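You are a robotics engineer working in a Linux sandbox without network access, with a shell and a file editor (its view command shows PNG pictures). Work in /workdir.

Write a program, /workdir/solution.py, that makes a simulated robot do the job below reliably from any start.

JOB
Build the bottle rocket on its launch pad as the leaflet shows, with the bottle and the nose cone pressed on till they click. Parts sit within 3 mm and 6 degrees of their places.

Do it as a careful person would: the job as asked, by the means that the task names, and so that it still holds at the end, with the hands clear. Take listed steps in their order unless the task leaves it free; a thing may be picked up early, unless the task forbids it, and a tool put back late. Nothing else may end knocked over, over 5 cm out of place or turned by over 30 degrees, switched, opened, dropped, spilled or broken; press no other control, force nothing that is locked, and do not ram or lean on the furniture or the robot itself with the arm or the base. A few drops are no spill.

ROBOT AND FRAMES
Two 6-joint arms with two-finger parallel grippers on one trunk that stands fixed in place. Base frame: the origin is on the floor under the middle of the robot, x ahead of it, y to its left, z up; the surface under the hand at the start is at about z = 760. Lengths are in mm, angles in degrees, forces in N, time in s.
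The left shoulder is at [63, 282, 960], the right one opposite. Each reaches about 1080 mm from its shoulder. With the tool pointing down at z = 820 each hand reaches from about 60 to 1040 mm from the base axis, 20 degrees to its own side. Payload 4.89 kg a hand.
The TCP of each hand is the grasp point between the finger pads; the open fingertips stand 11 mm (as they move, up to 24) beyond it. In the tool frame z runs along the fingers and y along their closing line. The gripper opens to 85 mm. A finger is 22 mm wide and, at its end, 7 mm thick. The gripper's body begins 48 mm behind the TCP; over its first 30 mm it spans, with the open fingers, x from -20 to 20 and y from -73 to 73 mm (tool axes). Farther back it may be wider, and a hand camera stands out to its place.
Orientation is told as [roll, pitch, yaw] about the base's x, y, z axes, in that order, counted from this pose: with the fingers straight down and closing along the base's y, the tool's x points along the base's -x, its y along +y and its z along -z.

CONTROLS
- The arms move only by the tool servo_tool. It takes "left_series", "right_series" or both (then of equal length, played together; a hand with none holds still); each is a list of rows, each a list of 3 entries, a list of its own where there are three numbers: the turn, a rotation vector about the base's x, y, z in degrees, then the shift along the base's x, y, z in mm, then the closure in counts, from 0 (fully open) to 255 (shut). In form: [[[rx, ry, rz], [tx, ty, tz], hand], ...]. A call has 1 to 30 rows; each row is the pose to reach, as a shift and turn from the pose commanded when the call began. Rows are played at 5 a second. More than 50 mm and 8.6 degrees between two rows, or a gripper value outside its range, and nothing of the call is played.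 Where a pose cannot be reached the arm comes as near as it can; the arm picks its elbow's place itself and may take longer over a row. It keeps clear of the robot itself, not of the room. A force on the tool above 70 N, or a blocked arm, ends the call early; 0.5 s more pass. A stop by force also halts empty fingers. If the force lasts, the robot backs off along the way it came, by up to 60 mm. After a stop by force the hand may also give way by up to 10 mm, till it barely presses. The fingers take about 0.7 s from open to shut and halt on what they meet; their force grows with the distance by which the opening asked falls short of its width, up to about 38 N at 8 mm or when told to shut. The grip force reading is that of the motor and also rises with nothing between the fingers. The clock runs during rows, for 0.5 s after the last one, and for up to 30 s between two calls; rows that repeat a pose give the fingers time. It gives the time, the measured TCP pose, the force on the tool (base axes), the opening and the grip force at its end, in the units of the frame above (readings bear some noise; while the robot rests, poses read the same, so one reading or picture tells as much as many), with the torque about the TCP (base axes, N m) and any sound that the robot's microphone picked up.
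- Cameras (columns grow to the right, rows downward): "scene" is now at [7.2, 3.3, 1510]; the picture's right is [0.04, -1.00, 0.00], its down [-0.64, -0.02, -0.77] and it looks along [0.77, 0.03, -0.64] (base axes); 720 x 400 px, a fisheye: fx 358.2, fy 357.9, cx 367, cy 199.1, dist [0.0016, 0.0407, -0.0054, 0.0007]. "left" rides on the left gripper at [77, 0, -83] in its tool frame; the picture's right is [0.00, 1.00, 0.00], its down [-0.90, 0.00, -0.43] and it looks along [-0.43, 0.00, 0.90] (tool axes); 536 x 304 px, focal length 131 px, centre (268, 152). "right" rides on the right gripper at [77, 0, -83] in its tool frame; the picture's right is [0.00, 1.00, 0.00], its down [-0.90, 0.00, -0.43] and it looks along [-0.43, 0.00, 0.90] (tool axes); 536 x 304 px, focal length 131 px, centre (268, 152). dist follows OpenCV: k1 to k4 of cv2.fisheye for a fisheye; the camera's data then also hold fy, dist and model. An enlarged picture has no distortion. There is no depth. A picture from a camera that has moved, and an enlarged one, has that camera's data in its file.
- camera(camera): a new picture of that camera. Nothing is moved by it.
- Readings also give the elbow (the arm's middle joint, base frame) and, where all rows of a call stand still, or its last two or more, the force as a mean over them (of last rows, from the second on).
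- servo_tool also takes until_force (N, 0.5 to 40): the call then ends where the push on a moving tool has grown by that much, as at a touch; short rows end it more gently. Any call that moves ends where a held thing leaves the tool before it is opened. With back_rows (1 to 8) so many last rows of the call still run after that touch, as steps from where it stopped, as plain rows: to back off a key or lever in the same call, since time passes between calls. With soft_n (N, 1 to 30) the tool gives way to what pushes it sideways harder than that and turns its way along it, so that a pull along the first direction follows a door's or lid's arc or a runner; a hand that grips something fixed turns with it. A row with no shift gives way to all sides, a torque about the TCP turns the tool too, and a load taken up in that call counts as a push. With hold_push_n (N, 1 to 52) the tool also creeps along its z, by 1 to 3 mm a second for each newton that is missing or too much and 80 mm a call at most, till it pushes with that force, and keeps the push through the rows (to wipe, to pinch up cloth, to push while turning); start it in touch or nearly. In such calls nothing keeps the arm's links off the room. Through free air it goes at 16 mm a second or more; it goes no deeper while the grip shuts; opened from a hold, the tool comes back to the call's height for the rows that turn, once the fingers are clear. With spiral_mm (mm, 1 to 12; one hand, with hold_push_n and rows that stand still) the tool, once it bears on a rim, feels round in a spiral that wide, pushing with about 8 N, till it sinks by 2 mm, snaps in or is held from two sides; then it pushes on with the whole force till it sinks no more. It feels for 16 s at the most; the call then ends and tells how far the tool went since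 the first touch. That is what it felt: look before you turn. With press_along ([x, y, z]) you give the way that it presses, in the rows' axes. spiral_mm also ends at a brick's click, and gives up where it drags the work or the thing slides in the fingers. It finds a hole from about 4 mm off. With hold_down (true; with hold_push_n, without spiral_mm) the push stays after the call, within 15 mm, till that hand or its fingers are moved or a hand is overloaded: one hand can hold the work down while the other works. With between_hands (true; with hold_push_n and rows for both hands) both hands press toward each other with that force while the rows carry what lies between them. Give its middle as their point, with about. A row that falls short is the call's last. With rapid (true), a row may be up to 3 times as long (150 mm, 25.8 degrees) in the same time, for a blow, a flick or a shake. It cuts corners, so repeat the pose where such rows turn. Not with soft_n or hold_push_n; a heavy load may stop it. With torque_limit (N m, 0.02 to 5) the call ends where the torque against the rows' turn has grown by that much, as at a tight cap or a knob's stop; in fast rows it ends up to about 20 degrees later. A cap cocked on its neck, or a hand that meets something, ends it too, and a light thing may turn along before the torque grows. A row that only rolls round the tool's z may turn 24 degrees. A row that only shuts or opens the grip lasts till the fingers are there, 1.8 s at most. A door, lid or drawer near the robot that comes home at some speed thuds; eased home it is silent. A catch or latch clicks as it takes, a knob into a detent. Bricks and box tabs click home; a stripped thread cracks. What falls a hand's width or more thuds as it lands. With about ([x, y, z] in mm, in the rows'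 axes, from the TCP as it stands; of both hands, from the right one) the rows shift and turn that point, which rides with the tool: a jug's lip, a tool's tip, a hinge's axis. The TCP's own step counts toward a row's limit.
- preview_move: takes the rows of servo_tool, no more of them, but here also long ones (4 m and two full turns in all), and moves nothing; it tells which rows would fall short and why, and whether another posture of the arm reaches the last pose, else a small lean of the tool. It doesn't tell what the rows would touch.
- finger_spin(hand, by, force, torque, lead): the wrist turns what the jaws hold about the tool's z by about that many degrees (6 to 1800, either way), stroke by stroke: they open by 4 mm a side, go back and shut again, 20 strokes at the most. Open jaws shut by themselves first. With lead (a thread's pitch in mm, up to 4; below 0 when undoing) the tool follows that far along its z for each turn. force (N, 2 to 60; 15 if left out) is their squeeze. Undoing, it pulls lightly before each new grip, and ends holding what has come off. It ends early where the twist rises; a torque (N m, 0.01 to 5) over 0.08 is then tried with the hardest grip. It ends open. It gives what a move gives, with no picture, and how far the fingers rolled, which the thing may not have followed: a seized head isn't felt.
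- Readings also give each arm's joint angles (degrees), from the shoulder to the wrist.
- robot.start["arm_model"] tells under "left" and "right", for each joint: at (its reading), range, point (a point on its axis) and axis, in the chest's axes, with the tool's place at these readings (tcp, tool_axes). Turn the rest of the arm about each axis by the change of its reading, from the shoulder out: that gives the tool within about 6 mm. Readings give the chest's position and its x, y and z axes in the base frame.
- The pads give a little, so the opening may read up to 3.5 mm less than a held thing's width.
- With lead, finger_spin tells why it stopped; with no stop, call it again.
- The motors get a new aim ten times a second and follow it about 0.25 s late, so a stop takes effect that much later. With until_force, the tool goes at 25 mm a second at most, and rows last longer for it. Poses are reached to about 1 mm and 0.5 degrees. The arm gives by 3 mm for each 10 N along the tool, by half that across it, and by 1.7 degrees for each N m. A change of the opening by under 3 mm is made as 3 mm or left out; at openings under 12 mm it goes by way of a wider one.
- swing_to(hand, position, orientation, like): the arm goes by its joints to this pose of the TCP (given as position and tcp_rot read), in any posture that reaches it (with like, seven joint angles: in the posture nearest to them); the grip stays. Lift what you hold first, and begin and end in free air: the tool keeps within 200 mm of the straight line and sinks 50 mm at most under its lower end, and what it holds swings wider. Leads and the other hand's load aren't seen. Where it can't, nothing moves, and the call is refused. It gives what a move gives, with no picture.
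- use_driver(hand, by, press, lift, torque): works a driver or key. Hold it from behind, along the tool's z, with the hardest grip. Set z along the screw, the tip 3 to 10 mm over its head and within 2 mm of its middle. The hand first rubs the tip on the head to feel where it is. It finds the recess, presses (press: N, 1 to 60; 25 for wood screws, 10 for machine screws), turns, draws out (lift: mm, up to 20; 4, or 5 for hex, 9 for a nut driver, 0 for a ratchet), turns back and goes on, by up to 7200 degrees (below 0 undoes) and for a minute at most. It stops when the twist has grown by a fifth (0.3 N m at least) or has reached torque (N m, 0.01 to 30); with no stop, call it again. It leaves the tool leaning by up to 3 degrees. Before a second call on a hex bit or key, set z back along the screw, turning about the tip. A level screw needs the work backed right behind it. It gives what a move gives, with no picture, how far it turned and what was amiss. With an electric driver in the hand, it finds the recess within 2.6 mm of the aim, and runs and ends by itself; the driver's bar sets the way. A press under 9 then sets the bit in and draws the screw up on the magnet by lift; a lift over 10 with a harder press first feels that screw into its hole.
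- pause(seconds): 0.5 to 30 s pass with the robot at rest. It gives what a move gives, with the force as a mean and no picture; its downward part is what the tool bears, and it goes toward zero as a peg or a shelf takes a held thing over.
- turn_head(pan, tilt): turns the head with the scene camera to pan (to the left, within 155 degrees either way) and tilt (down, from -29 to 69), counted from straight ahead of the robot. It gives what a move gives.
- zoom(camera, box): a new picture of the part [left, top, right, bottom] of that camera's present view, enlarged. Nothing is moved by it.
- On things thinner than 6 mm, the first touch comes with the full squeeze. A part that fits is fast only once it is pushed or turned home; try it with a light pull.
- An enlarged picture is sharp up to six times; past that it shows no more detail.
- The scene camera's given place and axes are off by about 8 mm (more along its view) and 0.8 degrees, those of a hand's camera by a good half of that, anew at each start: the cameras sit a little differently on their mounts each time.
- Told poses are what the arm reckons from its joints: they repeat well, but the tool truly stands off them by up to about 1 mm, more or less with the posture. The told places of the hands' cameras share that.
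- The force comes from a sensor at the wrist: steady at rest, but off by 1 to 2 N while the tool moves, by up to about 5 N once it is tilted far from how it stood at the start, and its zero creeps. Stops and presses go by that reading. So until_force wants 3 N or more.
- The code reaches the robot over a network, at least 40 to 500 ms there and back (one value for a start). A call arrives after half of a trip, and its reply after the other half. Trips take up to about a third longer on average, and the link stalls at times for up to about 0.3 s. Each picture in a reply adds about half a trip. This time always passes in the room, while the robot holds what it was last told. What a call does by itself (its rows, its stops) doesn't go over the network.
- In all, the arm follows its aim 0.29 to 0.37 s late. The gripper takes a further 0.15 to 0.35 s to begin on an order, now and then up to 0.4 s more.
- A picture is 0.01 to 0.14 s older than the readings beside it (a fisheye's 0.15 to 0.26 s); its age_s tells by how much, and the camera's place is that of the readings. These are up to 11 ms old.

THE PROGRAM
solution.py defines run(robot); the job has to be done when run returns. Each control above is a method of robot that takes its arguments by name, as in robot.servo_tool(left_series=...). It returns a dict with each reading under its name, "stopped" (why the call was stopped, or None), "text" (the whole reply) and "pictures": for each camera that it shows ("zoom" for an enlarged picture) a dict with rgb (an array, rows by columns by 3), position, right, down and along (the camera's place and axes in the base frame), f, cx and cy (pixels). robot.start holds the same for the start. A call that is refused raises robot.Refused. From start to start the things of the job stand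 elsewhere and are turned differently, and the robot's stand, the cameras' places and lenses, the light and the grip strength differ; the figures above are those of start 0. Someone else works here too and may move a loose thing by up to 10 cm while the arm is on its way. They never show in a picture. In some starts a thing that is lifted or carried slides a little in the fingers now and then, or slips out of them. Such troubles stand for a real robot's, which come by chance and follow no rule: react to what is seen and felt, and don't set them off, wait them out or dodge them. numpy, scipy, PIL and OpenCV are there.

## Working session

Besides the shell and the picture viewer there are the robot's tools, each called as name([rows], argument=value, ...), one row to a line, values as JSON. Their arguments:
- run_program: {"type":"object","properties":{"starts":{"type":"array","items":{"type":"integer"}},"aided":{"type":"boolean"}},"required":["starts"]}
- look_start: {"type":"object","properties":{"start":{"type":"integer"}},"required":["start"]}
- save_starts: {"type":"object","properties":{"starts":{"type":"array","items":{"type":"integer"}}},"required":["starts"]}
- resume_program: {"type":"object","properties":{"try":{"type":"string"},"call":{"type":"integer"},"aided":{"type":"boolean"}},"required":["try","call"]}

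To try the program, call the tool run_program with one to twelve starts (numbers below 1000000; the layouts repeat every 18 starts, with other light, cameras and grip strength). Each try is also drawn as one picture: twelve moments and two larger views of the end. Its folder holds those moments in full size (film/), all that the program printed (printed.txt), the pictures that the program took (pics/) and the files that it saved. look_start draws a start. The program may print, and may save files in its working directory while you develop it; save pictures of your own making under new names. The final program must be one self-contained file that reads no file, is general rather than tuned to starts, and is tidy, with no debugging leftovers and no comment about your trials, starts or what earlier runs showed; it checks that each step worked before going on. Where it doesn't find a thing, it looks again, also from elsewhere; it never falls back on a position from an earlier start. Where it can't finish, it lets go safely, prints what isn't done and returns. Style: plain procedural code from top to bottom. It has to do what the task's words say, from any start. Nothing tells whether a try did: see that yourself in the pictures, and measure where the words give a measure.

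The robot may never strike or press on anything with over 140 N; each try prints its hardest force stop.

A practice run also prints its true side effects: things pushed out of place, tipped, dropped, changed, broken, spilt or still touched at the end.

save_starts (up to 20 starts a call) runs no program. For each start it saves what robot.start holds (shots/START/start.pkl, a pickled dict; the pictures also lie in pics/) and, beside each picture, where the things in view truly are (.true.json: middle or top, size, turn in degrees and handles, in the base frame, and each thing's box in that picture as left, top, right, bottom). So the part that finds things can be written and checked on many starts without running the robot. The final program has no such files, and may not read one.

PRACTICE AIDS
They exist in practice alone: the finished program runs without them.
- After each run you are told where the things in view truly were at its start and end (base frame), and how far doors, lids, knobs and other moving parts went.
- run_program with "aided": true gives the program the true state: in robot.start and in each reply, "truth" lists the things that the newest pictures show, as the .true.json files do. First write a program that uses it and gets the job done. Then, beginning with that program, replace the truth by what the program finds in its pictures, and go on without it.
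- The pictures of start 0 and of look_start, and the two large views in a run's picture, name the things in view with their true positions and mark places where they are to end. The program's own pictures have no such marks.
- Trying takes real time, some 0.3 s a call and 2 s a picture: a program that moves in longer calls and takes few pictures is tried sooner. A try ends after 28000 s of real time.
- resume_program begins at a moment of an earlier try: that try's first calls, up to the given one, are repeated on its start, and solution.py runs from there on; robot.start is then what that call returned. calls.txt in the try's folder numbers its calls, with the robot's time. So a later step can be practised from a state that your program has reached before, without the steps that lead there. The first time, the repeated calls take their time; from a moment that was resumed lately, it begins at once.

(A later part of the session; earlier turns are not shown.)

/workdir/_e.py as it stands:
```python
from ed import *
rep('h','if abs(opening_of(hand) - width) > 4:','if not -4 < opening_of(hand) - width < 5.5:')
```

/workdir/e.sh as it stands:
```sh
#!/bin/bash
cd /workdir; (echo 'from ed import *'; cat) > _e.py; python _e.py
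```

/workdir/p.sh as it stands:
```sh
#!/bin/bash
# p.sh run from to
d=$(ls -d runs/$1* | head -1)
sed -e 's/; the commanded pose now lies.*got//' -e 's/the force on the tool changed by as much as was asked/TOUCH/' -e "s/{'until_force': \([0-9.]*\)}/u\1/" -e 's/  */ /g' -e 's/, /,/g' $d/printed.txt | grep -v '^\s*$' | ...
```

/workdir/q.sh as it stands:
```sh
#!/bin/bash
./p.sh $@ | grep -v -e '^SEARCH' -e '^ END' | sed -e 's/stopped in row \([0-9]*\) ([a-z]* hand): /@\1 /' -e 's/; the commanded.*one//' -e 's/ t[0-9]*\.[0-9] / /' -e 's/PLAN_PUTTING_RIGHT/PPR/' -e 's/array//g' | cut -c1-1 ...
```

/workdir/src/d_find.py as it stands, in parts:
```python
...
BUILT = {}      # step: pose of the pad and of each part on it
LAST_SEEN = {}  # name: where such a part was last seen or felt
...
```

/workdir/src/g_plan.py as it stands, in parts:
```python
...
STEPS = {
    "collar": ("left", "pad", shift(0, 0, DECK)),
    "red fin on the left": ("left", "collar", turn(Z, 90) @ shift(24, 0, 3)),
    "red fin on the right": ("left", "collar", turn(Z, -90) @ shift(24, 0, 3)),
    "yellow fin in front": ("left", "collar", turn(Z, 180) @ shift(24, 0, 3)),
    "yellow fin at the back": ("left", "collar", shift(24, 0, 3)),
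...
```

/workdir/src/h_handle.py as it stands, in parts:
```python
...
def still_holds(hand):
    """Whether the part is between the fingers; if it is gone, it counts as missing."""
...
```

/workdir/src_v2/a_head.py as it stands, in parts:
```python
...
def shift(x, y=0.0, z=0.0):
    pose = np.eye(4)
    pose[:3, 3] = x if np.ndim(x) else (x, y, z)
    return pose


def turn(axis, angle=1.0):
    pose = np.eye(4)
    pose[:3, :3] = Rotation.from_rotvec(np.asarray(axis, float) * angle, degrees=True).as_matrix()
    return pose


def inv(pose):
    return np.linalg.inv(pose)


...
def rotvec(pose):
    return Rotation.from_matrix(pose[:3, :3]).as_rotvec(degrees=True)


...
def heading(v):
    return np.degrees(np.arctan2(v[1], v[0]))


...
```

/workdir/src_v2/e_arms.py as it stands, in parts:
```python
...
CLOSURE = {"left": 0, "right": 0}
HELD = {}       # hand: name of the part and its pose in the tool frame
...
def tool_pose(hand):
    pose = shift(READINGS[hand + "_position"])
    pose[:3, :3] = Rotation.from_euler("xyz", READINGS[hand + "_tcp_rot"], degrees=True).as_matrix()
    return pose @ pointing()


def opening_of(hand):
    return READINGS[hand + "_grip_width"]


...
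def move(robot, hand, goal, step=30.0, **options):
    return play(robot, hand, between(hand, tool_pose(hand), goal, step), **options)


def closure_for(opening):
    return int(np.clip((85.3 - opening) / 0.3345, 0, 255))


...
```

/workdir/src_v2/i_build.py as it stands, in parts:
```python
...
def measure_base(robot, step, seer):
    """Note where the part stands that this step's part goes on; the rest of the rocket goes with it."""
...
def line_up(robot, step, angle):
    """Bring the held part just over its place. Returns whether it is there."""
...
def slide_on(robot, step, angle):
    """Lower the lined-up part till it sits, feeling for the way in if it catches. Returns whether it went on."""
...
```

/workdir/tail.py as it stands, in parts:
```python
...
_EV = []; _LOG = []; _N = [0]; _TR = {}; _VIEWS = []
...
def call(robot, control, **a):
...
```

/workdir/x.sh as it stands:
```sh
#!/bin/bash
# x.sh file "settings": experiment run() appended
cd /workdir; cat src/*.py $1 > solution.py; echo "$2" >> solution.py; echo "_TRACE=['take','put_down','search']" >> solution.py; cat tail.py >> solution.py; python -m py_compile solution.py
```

View /workdir/runs/025_start13/film.png

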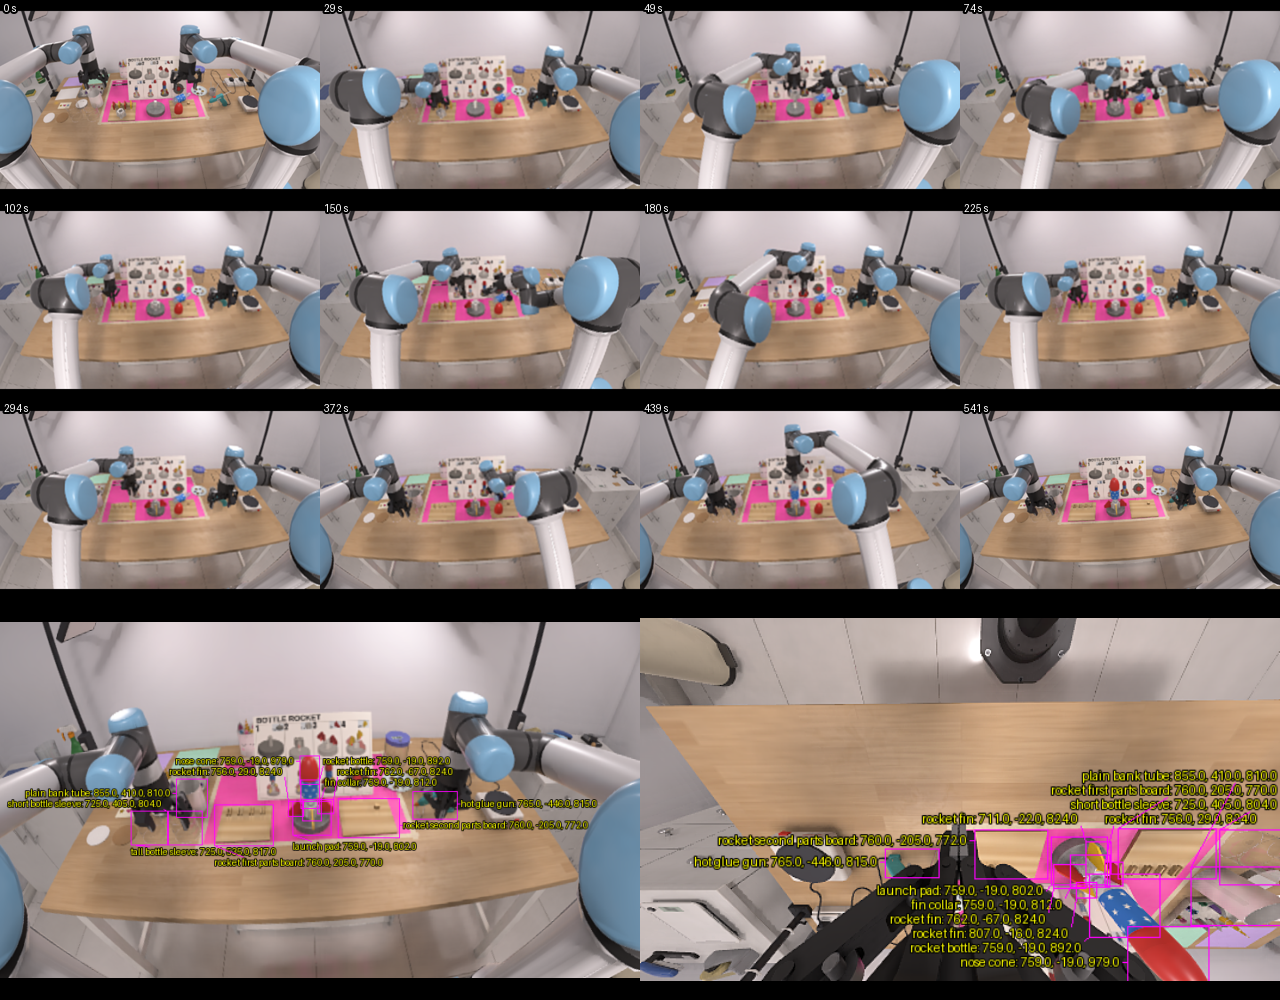

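```bash
cd /workdir; ./e.sh <<'EOF'
rep('i','''def set_in(robot, step):''','''def square_up(robot, step):
    """Turn the collar back, by the held fin in its slot, if it has been turned on its peg."""
    hand = STEPS[step][0]
    if measure_base(robot, step, hand) and abs(heading(BUILT["collar"][:3, 0])) > 2.5:
        axis = shift(BUILT["collar"][:3, 3])
        move(robot, hand, axis @ turn(Z, -heading(BUILT["collar"][:3, 0])) @ inv(axis) @ tool_pose(hand), 2)
        measure_base(robot, step, hand)


def set_in(robot, step):''',
'''    if line_up(robot, step, choice[1]) and slide_on(robot, step, choice[1]) or not still_holds(hand):
''','''    if line_up(robot, step, choice[1]) and slide_on(robot, step, choice[1]) or not still_holds(hand):
        if kind == "fin" and still_holds(hand):
            square_up(robot, step)
''')
EOF
cat > x2.py <<'EOF'


# full build with drops injected while carrying; DROPS = {step name prefix: count}
_S = {}
_play = play
def play(robot, hand, poses, **options):
    step = _S.pop('armed', None)
    if step is None or hand not in HELD: return _play(robot, hand, poses, **options)
    poses = list(poses); k = int(_S['rng'].integers(0, max(1, int(len(poses) * UPTO))))
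    if k > 22: _play(robot, hand, poses[:k - 3]); poses = poses[k - 3:]; k = 3
    poses = (poses + poses[-1:] * 4)[:k + 4]; here = tool_pose(hand); c = closure_for(opening_of(hand) + 8)
    rows = [[rotvec(p @ inv(here)).tolist(), (p[:3, 3] - here[:3, 3]).tolist(), CLOSURE[hand] if i < k else c] for i, p in enumerate(poses)]
    call(robot, 'servo_tool', **{hand + '_series': rows}); CLOSURE[hand] = c
    call(robot, 'pause', seconds=1.5)
    LAST_SEEN[HELD[hand][0]] = tool_pose(hand)[:3, 3]; del HELD[hand]
    _EV.append(f"<{step[:3]} z{tool_pose(hand)[2, 3]:.0f}#{_N[0]}>")
    return 'left the tool'
_set_in = set_in
def set_in(robot, step):
    if 'rng' not in _S: _S['rng'] = np.random.default_rng(int(robot.start['pictures']['left']['rgb'].sum()) + SEED)
    key = next((k for k in DROPS if step.startswith(k)), None)
    if key and _S.get(step, 0) < DROPS[key]:
        _S[step] = _S.get(step, 0) + 1; _S['armed'] = step
    r = _set_in(robot, step); _S.pop('armed', None)
    return r
_carry_out = carry_out
def carry_out(robot, step):
    if any(step.startswith(k) for k in SKIP): return True
    return _carry_out(robot, step)
EOF
./x.sh x2.py "DROPS={'bottle':2}; SKIP=['red','yellow','cone']; UPTO=0.9; SEED=0"
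```

```text
(no output)
```

run_program(starts=[1,4,7,8,12,16], aided=true)

```text
start 1: the program ran to its end; ended at 236 s after 120 calls; force stops 0; side effects: none; picture: runs/026_start1/film.png
truly, at the start (base frame, mm): launch pad middle [853.0, 47.0, 802.0], turned -85.0 degrees; fin collar middle [818.0, 245.0, 791.0], turned -88.0 degrees; rocket fin middle [901.0, 308.0, 800.0], turned 2.0 degrees; rocket fin middle [902.0, 268.0, 800.0], turned 2.0 degrees; rocket fin middle [904.0, 228.0, 800.0], turned 2.0 degrees; rocket fin middle [905.0, 189.0, 800.0], turned 2.0 degrees; rocket bottle middle [859.0, -209.0, 794.0], turned 50.0 degrees; nose cone middle [828.0, -117.0, 805.0], turned -90.0 degrees; glue gun switch middle [865.0, -366.0, 846.0], turned to -12.0 degrees (shut -12.0, open 12.0); rocket second parts board middle [860.0, -155.0, 772.0], turned -90.0 degrees; short bottle sleeve middle [825.0, 455.0, 804.0], turned -90.0 degrees; hot glue stick middle [865.0, -436.0, 865.0], turned 0.0 degrees; hot glue gun middle [865.0, -396.0, 815.0], turned 90.0 degrees; glue gun trigger middle [865.0, -405.0, 804.0], slid to -0.0 (shut 0.0, open 10.0); rocket first parts board middle [861.0, 247.0, 770.0], turned -88.0 degrees; tall bottle sleeve middle [825.0, 585.0, 817.0], turned -90.0 degrees
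truly, at the end (base frame, mm): launch pad middle [853.0, 47.0, 802.0], turned -85.0 degrees; fin collar middle [853.0, 48.0, 812.0], turned -90.0 degrees; rocket fin middle [901.0, 308.0, 800.0], turned 2.0 degrees; rocket fin middle [902.0, 268.0, 800.0], turned 2.0 degrees; rocket fin middle [904.0, 228.0, 800.0], turned 2.0 degrees; rocket fin middle [905.0, 189.0, 800.0], turned 2.0 degrees; rocket bottle middle [853.0, 48.0, 892.0], turned -48.0 degrees; nose cone middle [815.0, -116.0, 805.0], turned -89.0 degrees; glue gun switch middle [865.0, -366.0, 846.0], turned to -12.0 degrees (shut -12.0, open 12.0); short bottle sleeve middle [825.0, 455.0, 804.0], turned -90.0 degrees; hot glue stick middle [865.0, -436.0, 865.0], turned 0.0 degrees; hot glue gun middle [865.0, -396.0, 815.0], turned 90.0 degrees; glue gun trigger middle [865.0, -405.0, 804.0], slid to -0.0 (shut 0.0, open 10.0); rocket first parts board middle [861.0, 247.0, 770.0], turned -88.0 degrees; tall bottle sleeve middle [825.0, 585.0, 817.0], turned -90.0 degrees; rocket second parts board middle [861.0, -156.0, 772.0], turned -91.0 degrees
truly, parts that move: glue gun switch turns from -12 (shut) to 12 (open) degrees: -12 at the start, -12 to -12 on the way, -12 at the end; glue gun trigger slides from 0 (shut) to 10 (open) mm: -0 at the start, -0 to -0 on the way, -0 at the end
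                                                                                                                                                                                                                                                                                                                                                                                                                                                                                                                                                                                                                                                                                                                                                                                                                                                                                                                                                                                                                                                                                                                                                                                                                                                                                                                                                                                                                                                                                                                                                                                                                                                                                                                                                                                                                                                                                                                                                                                                                                                                                                                                                                                                                                                                                                                                                                                                                                                                                                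                                    END ['bottle'] 120 thud#59 <bot z990#60> <bot z899#78> snap#115

start 4: the program ran to its end; ended at 213 s after 123 calls; force stops 0; side effects: none; picture: runs/026_start4/film.png
truly, at the start (base frame, mm): launch pad middle [790.0, 39.0, 802.0], turned -78.0 degrees; fin collar middle [765.0, 229.0, 791.0], turned -83.0 degrees; rocket fin middle [842.0, 299.0, 800.0], turned 7.0 degrees; rocket fin middle [847.0, 260.0, 800.0], turned 7.0 degrees; rocket fin middle [851.0, 220.0, 800.0], turned 7.0 degrees; rocket fin middle [856.0, 180.0, 800.0], turned 7.0 degrees; rocket bottle middle [853.0, -205.0, 842.0], turned -86.0 degrees; nose cone middle [781.0, -130.0, 805.0], turned -86.0 degrees; short bottle sleeve middle [775.0, 455.0, 804.0], turned -90.0 degrees; rocket first parts board middle [808.0, 235.0, 770.0], turned -83.0 degrees; rocket second parts board middle [816.0, -165.0, 772.0], turned -86.0 degrees; glue gun switch middle [815.0, -366.0, 846.0], turned to -12.0 degrees (shut -12.0, open 12.0); tall bottle sleeve middle [775.0, 585.0, 817.0], turned -90.0 degrees
truly, at the end (base frame, mm): launch pad middle [790.0, 39.0, 802.0], turned -78.0 degrees; fin collar middle [791.0, 40.0, 812.0], turned -90.0 degrees; rocket fin middle [842.0, 299.0, 800.0], turned 7.0 degrees; rocket fin middle [847.0, 260.0, 800.0], turned 7.0 degrees; rocket fin middle [851.0, 220.0, 800.0], turned 7.0 degrees; rocket fin middle [856.0, 180.0, 800.0], turned 7.0 degrees; rocket bottle middle [791.0, 40.0, 892.0], turned 2.0 degrees; nose cone middle [785.0, -127.0, 805.0], turned -87.0 degrees; glue gun switch middle [815.0, -366.0, 846.0], turned to -12.0 degrees (shut -12.0, open 12.0); hot glue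 stick middle [815.0, -436.0, 865.0], turned 0.0 degrees; short bottle sleeve middle [775.0, 455.0, 804.0], turned -90.0 degrees; hot glue gun middle [815.0, -396.0, 815.0], turned 90.0 degrees; glue gun trigger middle [815.0, -405.0, 804.0], slid to -0.0 (shut 0.0, open 10.0); rocket first parts board middle [808.0, 235.0, 770.0], turned -83.0 degrees; tall bottle sleeve middle [775.0, 585.0, 817.0], turned -90.0 degrees; rocket second parts board middle [819.0, -163.0, 772.0], turned -87.0 degrees
truly, parts that move: glue gun switch turns from -12 (shut) to 12 (open) degrees: -12 at the start, -12 to -12 on the way, -12 at the end; glue gun trigger slides from 0 (shut) to 10 (open) mm: -0 at the start, -0 to -0 on the way, -0 at the end
                                                                                                                                                                                                                                                                                                                                                                                                                                                                                                                                                                                                                                                                                                                                                                                                                                                                                                                                                                                                                                                                                                                                                                                                                                                                                                                                                                                                                                                                                                                                                                                                                                                                                                               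                                                                                                                                                                                                                                                                                                                                                                                                                                                                                                                                                                                                                                                                                                                                                                                                      END ['bottle'] 123 thud#62 <bot z992#63> thud, thud#80 <bot z1014#81> snap#118

start 7: the program ran to its end; ended at 247 s after 123 calls; force stops 0; side effects: none; picture: runs/026_start7/film.png
truly, at the start (base frame, mm): launch pad middle [841.0, 86.0, 802.0], turned -91.0 degrees; fin collar middle [770.0, 368.0, 791.0], turned -174.0 degrees; rocket fin middle [853.0, 357.0, 800.0], turned -1.0 degrees; rocket fin middle [853.0, 317.0, 800.0], turned -1.0 degrees; rocket fin middle [852.0, 277.0, 800.0], turned -1.0 degrees; rocket fin middle [852.0, 237.0, 800.0], turned -1.0 degrees; rocket bottle middle [749.0, -160.0, 794.0], turned -143.0 degrees; nose cone middle [775.0, -73.0, 805.0], turned -90.0 degrees; short bottle sleeve middle [775.0, 505.0, 804.0], turned -90.0 degrees; tall bottle sleeve middle [775.0, 635.0, 817.0], turned -90.0 degrees; rocket first parts board middle [811.0, 298.0, 770.0], turned -91.0 degrees; rocket second parts board middle [807.0, -110.0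, 772.0], turned -90.0 degrees; plain bank tube middle [905.0, 510.0, 810.0], turned -90.0 degrees; glue gun switch middle [815.0, -316.0, 846.0], turned to -12.0 degrees (shut -12.0, open 12.0); hot glue stick middle [815.0, -386.0, 865.0], turned 0.0 degrees; hot glue gun middle [815.0, -346.0, 815.0], turned 90.0 degrees
truly, at the end (base frame, mm): launch pad middle [841.0, 86.0, 802.0], turned -91.0 degrees; fin collar middle [841.0, 86.0, 812.0], turned 180.0 degrees; rocket fin middle [853.0, 357.0, 800.0], turned -1.0 degrees; rocket fin middle [853.0, 317.0, 800.0], turned -1.0 degrees; rocket fin middle [852.0, 277.0, 800.0], turned -1.0 degrees; rocket fin middle [852.0, 237.0, 800.0], turned -1.0 degrees; rocket bottle middle [841.0, 86.0, 892.0], turned -78.0 degrees; nose cone middle [775.0, -73.0, 805.0], turned -90.0 degrees; hot glue stick middle [815.0, -386.0, 865.0], turned 0.0 degrees; glue gun switch middle [815.0, -316.0, 846.0], turned to -12.0 degrees (shut -12.0, open 12.0); hot glue gun middle [815.0, -346.0, 815.0], turned 90.0 degrees; glue gun trigger middle [815.0, -355.0, 804.0], slid to -0.0 (shut 0.0, open 10.0); short bottle sleeve middle [775.0, 505.0, 804.0], turned -90.0 degrees; rocket first parts board middle [811.0, 298.0, 770.0], turned -91.0 degrees; rocket second parts board middle [807.0, -110.0, 772.0], turned -90.0 degrees; tall bottle sleeve middle [775.0, 635.0, 817.0], turned -90.0 degrees
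truly, parts that move: glue gun switch turns from -12 (shut) to 12 (open) degrees: -12 at the start, -12 to -12 on the way, -12 at the end; glue gun trigger slides from 0 (shut) to 10 (open) mm: -0 at the start, -0 to -0 on the way, -0 at the end
                                                                                                                                                                                                                                                                                                                                                                                                                                                                                                                                                                                                                                                                                                                                                                                                                                                                                                                                                                                                                                                                                                                                                                                                                                                                                                                                                                                                                                                                                                                                                                                                                                                                                                                                                                                                                                                                                                                                                                                                                                                                                                                                                                                                                                        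                                                                                                                                                                                                                                                                           END ['bottle'] 123 col5#33 thud#58 <bot z958#59> <bot z923#77> bot5#100 snap#118

start 8: the program ran to its end; ended at 254 s after 143 calls; force stops 0; side effects: none; picture: runs/026_start8/film.png
truly, at the start (base frame, mm): launch pad middle [679.0, -49.0, 802.0], turned -90.0 degrees; fin collar middle [828.0, 198.0, 782.0], turned 2.0 degrees; rocket fin middle [709.0, 222.0, 800.0], turned 6.0 degrees; rocket fin middle [714.0, 182.0, 800.0], turned 6.0 degrees; rocket fin middle [718.0, 143.0, 800.0], turned 6.0 degrees; rocket fin middle [722.0, 103.0, 800.0], turned 6.0 degrees; rocket bottle middle [707.0, -317.0, 794.0], turned 49.0 degrees; nose cone middle [678.0, -217.0, 805.0], turned -89.0 degrees; glue gun switch middle [715.0, -466.0, 846.0], turned to -12.0 degrees (shut -12.0, open 12.0); rocket second parts board middle [711.0, -254.0, 772.0], turned -89.0 degrees; hot glue stick middle [715.0, -536.0, 865.0], turned 0.0 degrees; hot glue gun middle [715.0, -496.0, 815.0], turned 90.0 degrees; short bottle sleeve middle [675.0, 355.0, 804.0], turned -90.0 degrees; hot glue stick middle [827.0, -495.0, 813.0], turned 61.0 degrees; rocket first parts board middle [674.0, 158.0, 770.0], turned -84.0 degrees; coin middle [858.0, -395.0, 765.0], turned 110.0 degrees
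truly, at the end (base frame, mm): launch pad middle [679.0, -49.0, 802.0], turned -90.0 degrees; fin collar middle [678.0, -49.0, 812.0], turned 0.0 degrees; rocket fin middle [709.0, 222.0, 800.0], turned 6.0 degrees; rocket fin middle [714.0, 182.0, 800.0], turned 6.0 degrees; rocket fin middle [718.0, 143.0, 800.0], turned 6.0 degrees; rocket fin middle [722.0, 103.0, 800.0], turned 6.0 degrees; rocket bottle middle [678.0, -49.0, 892.0], turned -87.0 degrees; nose cone middle [678.0, -217.0, 805.0], turned -89.0 degrees; short bottle sleeve middle [675.0, 355.0, 804.0], turned -90.0 degrees; glue gun switch middle [715.0, -466.0, 846.0], turned to -12.0 degrees (shut -12.0, open 12.0); tall bottle sleeve middle [675.0, 485.0, 817.0], turned -90.0 degrees; rocket second parts board middle [711.0, -254.0, 772.0], turned -89.0 degrees; hot glue stick middle [715.0, -536.0, 865.0], turned 0.0 degrees; hot glue gun middle [715.0, -496.0, 815.0], turned 90.0 degrees; glue gun trigger middle [715.0, -505.0, 804.0], slid to -0.0 (shut 0.0, open 10.0); rocket first parts board middle [674.0, 158.0, 770.0], turned -84.0 degrees
truly, parts that move: glue gun switch turns from -12 (shut) to 12 (open) degrees: -12 at the start, -12 to -12 on the way, -12 at the end; glue gun trigger slides from 0 (shut) to 10 (open) mm: -0 at the start, -0 to -0 on the way, -0 at the end
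                                                                                                                                                                                                                                                                                                                                                                                                                                                                                                                                                                                                                                                                                                                                                                                                                                                                                                                                                                                                                                                                                                                                                                                                                                                                                                                                                                                                                                                                                                                                                                                                                                                                                                                                                                                                                                                                                                                                                                                                                                                                                                                                                                                                                                                                                                                                                                                                                                                                                                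                  END ['bottle'] 143 DROP#26 take!#28 thud#77 <bot z1002#78> <bot z936#97> snap#138

start 12: the program ran to its end; ended at 268 s after 128 calls; force stops 0; side effects: none; picture: runs/026_start12/film.png
truly, at the start (base frame, mm): launch pad middle [849.0, -51.0, 802.0], turned -74.0 degrees; fin collar middle [818.0, 140.0, 791.0], turned -87.0 degrees; rocket fin middle [899.0, 205.0, 800.0], turned 3.0 degrees; rocket fin middle [901.0, 165.0, 800.0], turned 3.0 degrees; rocket fin middle [904.0, 125.0, 800.0], turned 3.0 degrees; rocket fin middle [906.0, 85.0, 800.0], turned 3.0 degrees; rocket bottle middle [920.0, -263.0, 795.0], turned 10.0 degrees; nose cone middle [830.0, -238.0, 805.0], turned -94.0 degrees; glue gun switch middle [865.0, -466.0, 846.0], turned to -12.0 degrees (shut -12.0, open 12.0); hot glue stick middle [865.0, -536.0, 865.0], turned 0.0 degrees; hot glue gun middle [865.0, -496.0, 815.0], turned 90.0 degrees; short bottle sleeve middle [825.0, 355.0, 804.0], turned -90.0 degrees; glue gun trigger middle [865.0, -505.0, 804.0], slid to -0.0 (shut 0.0, open 10.0); rocket second parts board middle [860.0, -278.0, 772.0], turned -94.0 degrees; rocket first parts board middle [861.0, 142.0, 770.0], turned -87.0 degrees; tall bottle sleeve middle [825.0, 485.0, 817.0], turned -90.0 degrees
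truly, at the end (base frame, mm): launch pad middle [849.0, -51.0, 802.0], turned -73.0 degrees; fin collar middle [849.0, -51.0, 812.0], turned -90.0 degrees; rocket fin middle [899.0, 205.0, 800.0], turned 3.0 degrees; rocket fin middle [901.0, 165.0, 800.0], turned 3.0 degrees; rocket fin middle [904.0, 125.0, 800.0], turned 3.0 degrees; rocket fin middle [906.0, 85.0, 800.0], turned 3.0 degrees; rocket bottle middle [849.0, -51.0, 892.0], turned -135.0 degrees; nose cone middle [830.0, -238.0, 805.0], turned -94.0 degrees; short bottle sleeve middle [825.0, 355.0, 804.0], turned -90.0 degrees; tall bottle sleeve middle [825.0, 485.0, 817.0], turned -90.0 degrees; glue gun switch middle [865.0, -466.0, 846.0], turned to -12.0 degrees (shut -12.0, open 12.0); rocket second parts board middle [860.0, -278.0, 772.0], turned -94.0 degrees; hot glue stick middle [865.0, -536.0, 865.0], turned 0.0 degrees; hot glue gun middle [865.0, -496.0, 815.0], turned 90.0 degrees; glue gun trigger middle [865.0, -505.0, 804.0], slid to -0.0 (shut 0.0, open 10.0)
truly, parts that move: glue gun switch turns from -12 (shut) to 12 (open) degrees: -12 at the start, -12 to -12 on the way, -12 at the end; glue gun trigger slides from 0 (shut) to 10 (open) mm: -0 at the start, -0 to -0 on the way, -0 at the end
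                                                                                                                                                                                                                                                                                                                                                                                                                                                                                                                                                                                                                                                                                                                                                                                                                                                                                                                                                                                                                                                                                                                                                                                                                                                                                                                                                                                                                                                                                                                                                                                                                                                                                                                                                                                                                                                                                                                                                                                                                                                                                                                                                                                                                                                                                                                                                                                                                                                                                                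         END ['bottle'] 128 thud#59 <bot z905#60> thud#77 <bot z965#78> DROP#91 spiral#114 snap#123

start 16: the program ran to its end; ended at 255 s after 136 calls; force stops 0; side effects: none; picture: runs/026_start16/film.png
truly, at the start (base frame, mm): launch pad middle [746.0, 123.0, 802.0], turned -97.0 degrees; fin collar middle [717.0, 305.0, 791.0], turned -90.0 degrees; rocket fin middle [802.0, 365.0, 800.0], turned 0.0 degrees; rocket fin middle [802.0, 325.0, 800.0], turned 0.0 degrees; rocket fin middle [802.0, 285.0, 800.0], turned 0.0 degrees; rocket fin middle [802.0, 245.0, 800.0], turned 0.0 degrees; rocket bottle middle [798.0, -59.0, 794.0], turned 170.0 degrees; nose cone middle [724.0, -72.0, 805.0], turned -94.0 degrees; short bottle sleeve middle [725.0, 505.0, 804.0], turned -90.0 degrees; tall bottle sleeve middle [725.0, 635.0, 817.0], turned -90.0 degrees; glue gun switch middle [765.0, -316.0, 846.0], turned to -12.0 degrees (shut -12.0, open 12.0); rocket second parts board middle [753.0, -112.0, 772.0], turned -94.0 degrees; plain bank tube middle [855.0, 510.0, 810.0], turned -90.0 degrees; hot glue stick middle [765.0, -386.0, 865.0], turned 0.0 degrees; rocket first parts board middle [760.0, 305.0, 770.0], turned -90.0 degrees; hot glue gun middle [765.0, -346.0, 815.0], turned 90.0 degrees
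truly, at the end (base frame, mm): launch pad middle [746.0, 123.0, 802.0], turned -97.0 degrees; fin collar middle [746.0, 123.0, 812.0], turned -90.0 degrees; rocket fin middle [802.0, 365.0, 800.0], turned 0.0 degrees; rocket fin middle [802.0, 325.0, 800.0], turned 0.0 degrees; rocket fin middle [802.0, 285.0, 800.0], turned 0.0 degrees; rocket fin middle [802.0, 245.0, 800.0], turned 0.0 degrees; rocket bottle middle [746.0, 123.0, 892.0], turned -50.0 degrees; nose cone middle [715.0, -68.0, 805.0], turned -94.0 degrees; glue gun switch middle [765.0, -316.0, 846.0], turned to -12.0 degrees (shut -12.0, open 12.0); hot glue gun middle [765.0, -346.0, 815.0], turned 90.0 degrees; glue gun trigger middle [765.0, -355.0, 804.0], slid to -0.0 (shut 0.0, open 10.0); short bottle sleeve middle [725.0, 505.0, 804.0], turned -90.0 degrees; rocket first parts board middle [760.0, 305.0, 770.0], turned -90.0 degrees; rocket second parts board middle [749.0, -109.0, 772.0], turned -94.0 degrees; hot glue stick middle [877.0, -345.0, 813.0], turned 61.0 degrees; tall bottle sleeve middle [725.0, 635.0, 817.0], turned -90.0 degrees
truly, parts that move: glue gun switch turns from -12 (shut) to 12 (open) degrees: -12 at the start, -12 to -12 on the way, -12 at the end; glue gun trigger slides from 0 (shut) to 10 (open) mm: -0 at the start, -0 to -0 on the way, -0 at the end
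                                                                                                                                                                                                                                                                                                                                                                                                                                                                                                                                                                                                                                                                                                                                                                                                                                                                                                                                                                                                                                                                                                                                                                                                                                                                                                                                                                                                                                                                                                                                                                                                                                                                                                                                                                                                                                                                                                                                                                                                                                                                                                                                                                                                                                                                                                                                                                                                                                                                                                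                                  END ['bottle'] 136 take!#21 <bot z1019#72> <bot z894#94> snap#131
```

```bash
cd /workdir; ./q.sh 026_start12 88 116 | grep -v 'see#.*collar' | cut -c1-150; ./x.sh x2.py "DROPS={'cone':2}; SKIP=['red','yellow']; UPTO=0.8; SEED=0"
```

```text
 #88 r n11 u5 p[925.6,-171.9,798.9] r[0.4,24.6,-103.5] F[-0.4,0.9,-1.5] w70.7/0 
 see#89 bottle [951.2 -69.4 780.9 -98.5 84.6] moved[ 0.5 0.1 -0.5] share 1.00 err[ 0.1 -0.6 -0.2 0. ] tilt85
 #90 r n2 u5 p[926.6,-172.0,798.1] r[0.5,24.6,-103.5] F[-0.7,0.6,-1.3] w70.7/0 
 #91 r n5 p[926.6,-172.1,798.2] r[0.4,24.6,-103.0] F[-0.2,0.7,-1.3] w50.7/2 @5 the held thing left the tool 
 #92 r n0 {'seconds': 1.5} p[926.7,-172.1,798.2] r[0.4,24.6,-103.0] F[0.0,0.8,-1.0] w50.7/3 
 #93 r n14 p[926.7,-172.2,823.3] r[0.5,24.6,-103.0] F[-0.8,0.6,-2.1] w50.7/3 
 #94 r n5 p[926.7,-172.2,823.3] r[0.5,24.6,-103.0] F[-0.9,0.6,-2.2] w49.3/12 
 #95 r n4 p[926.7,-172.2,858.2] r[0.5,24.6,-103.0] F[0.5,0.6,-1.9] w49.3/11 
TAKE right bottle 52.8 -> True
 #96 r n23 p[840.4,-53.2,992.5] r[0.1,-60.1,19.6] F[2.8,0.7,-2.6] w49.3/11 
 #97 l n5 p[520.0,330.2,1000.5] r[0.0,-0.1,0.4] F[0.5,0.0,0.5] w85.3/0 
 #98 l n14 p[750.9,46.0,978.6] r[0.1,-65.0,-44.9] F[-0.1,-2.6,1.8] w85.3/0 
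 held#102 bottle [847. -50.9 885.6 19.7 0.2] moved[-0.8 -0.2 -0.4] share 0.68 err[ 0.1 -2. 0.1 0. ] tilt0
 #103 r n8 u5 p[842.4,-54.2,958.8] r[0.2,-60.1,19.6] F[3.0,0.8,-2.0] w49.3/11 
 held#106 bottle [849.6 -50.6 852. 19.7 0.6] moved[0.7 1. 0.1] share 0.71 err[ 0.3 -1.4 -0.5 0. ] tilt0
 #107 r n2 u5 p[841.2,-55.2,958.8] r[-1.1,-59.4,19.8] F[1.9,0.8,-3.1] w49.3/12 
 held#110 bottle [847.8 -52.9 852. 18.9 0.2] moved[0.2 0.4 0. ] share 0.64 err[-0. -0.8 0.5 0. ] tilt1
 #111 r n26 u5 p[841.5,-54.3,949.6] r[-1.0,-59.4,19.8] F[3.5,1.7,-2.6] w49.3/11 @11 TOUCH 
 held#113 bottle [848. -51.9 842.6 18.9 0.1] moved[-0. 0. -0.1] share 0.68 err[ 0.2 -1. -0.9 0. ] tilt0
 #114 r n3 {'hold_push_n': 8,'spiral_mm': 4,'press_along': [0,0,-1]} p[840.7,-52.3,922.4] r[-2.0,-59.6,18.8] F[3.4,-3.3,3.9] w49.3/11 {'the right tool
 #115 r n13 u6.0 p[841.8,-51.6,922.7] r[-2.4,-59.8,19.1] F[3.3,-1.1,-1.8] w49.3/11 @6 TOUCH 
 #116 r n5 p[841.0,-50.8,921.9] r[-0.9,-59.4,18.2] F[2.9,1.1,-2.3] w70.7/0 
```

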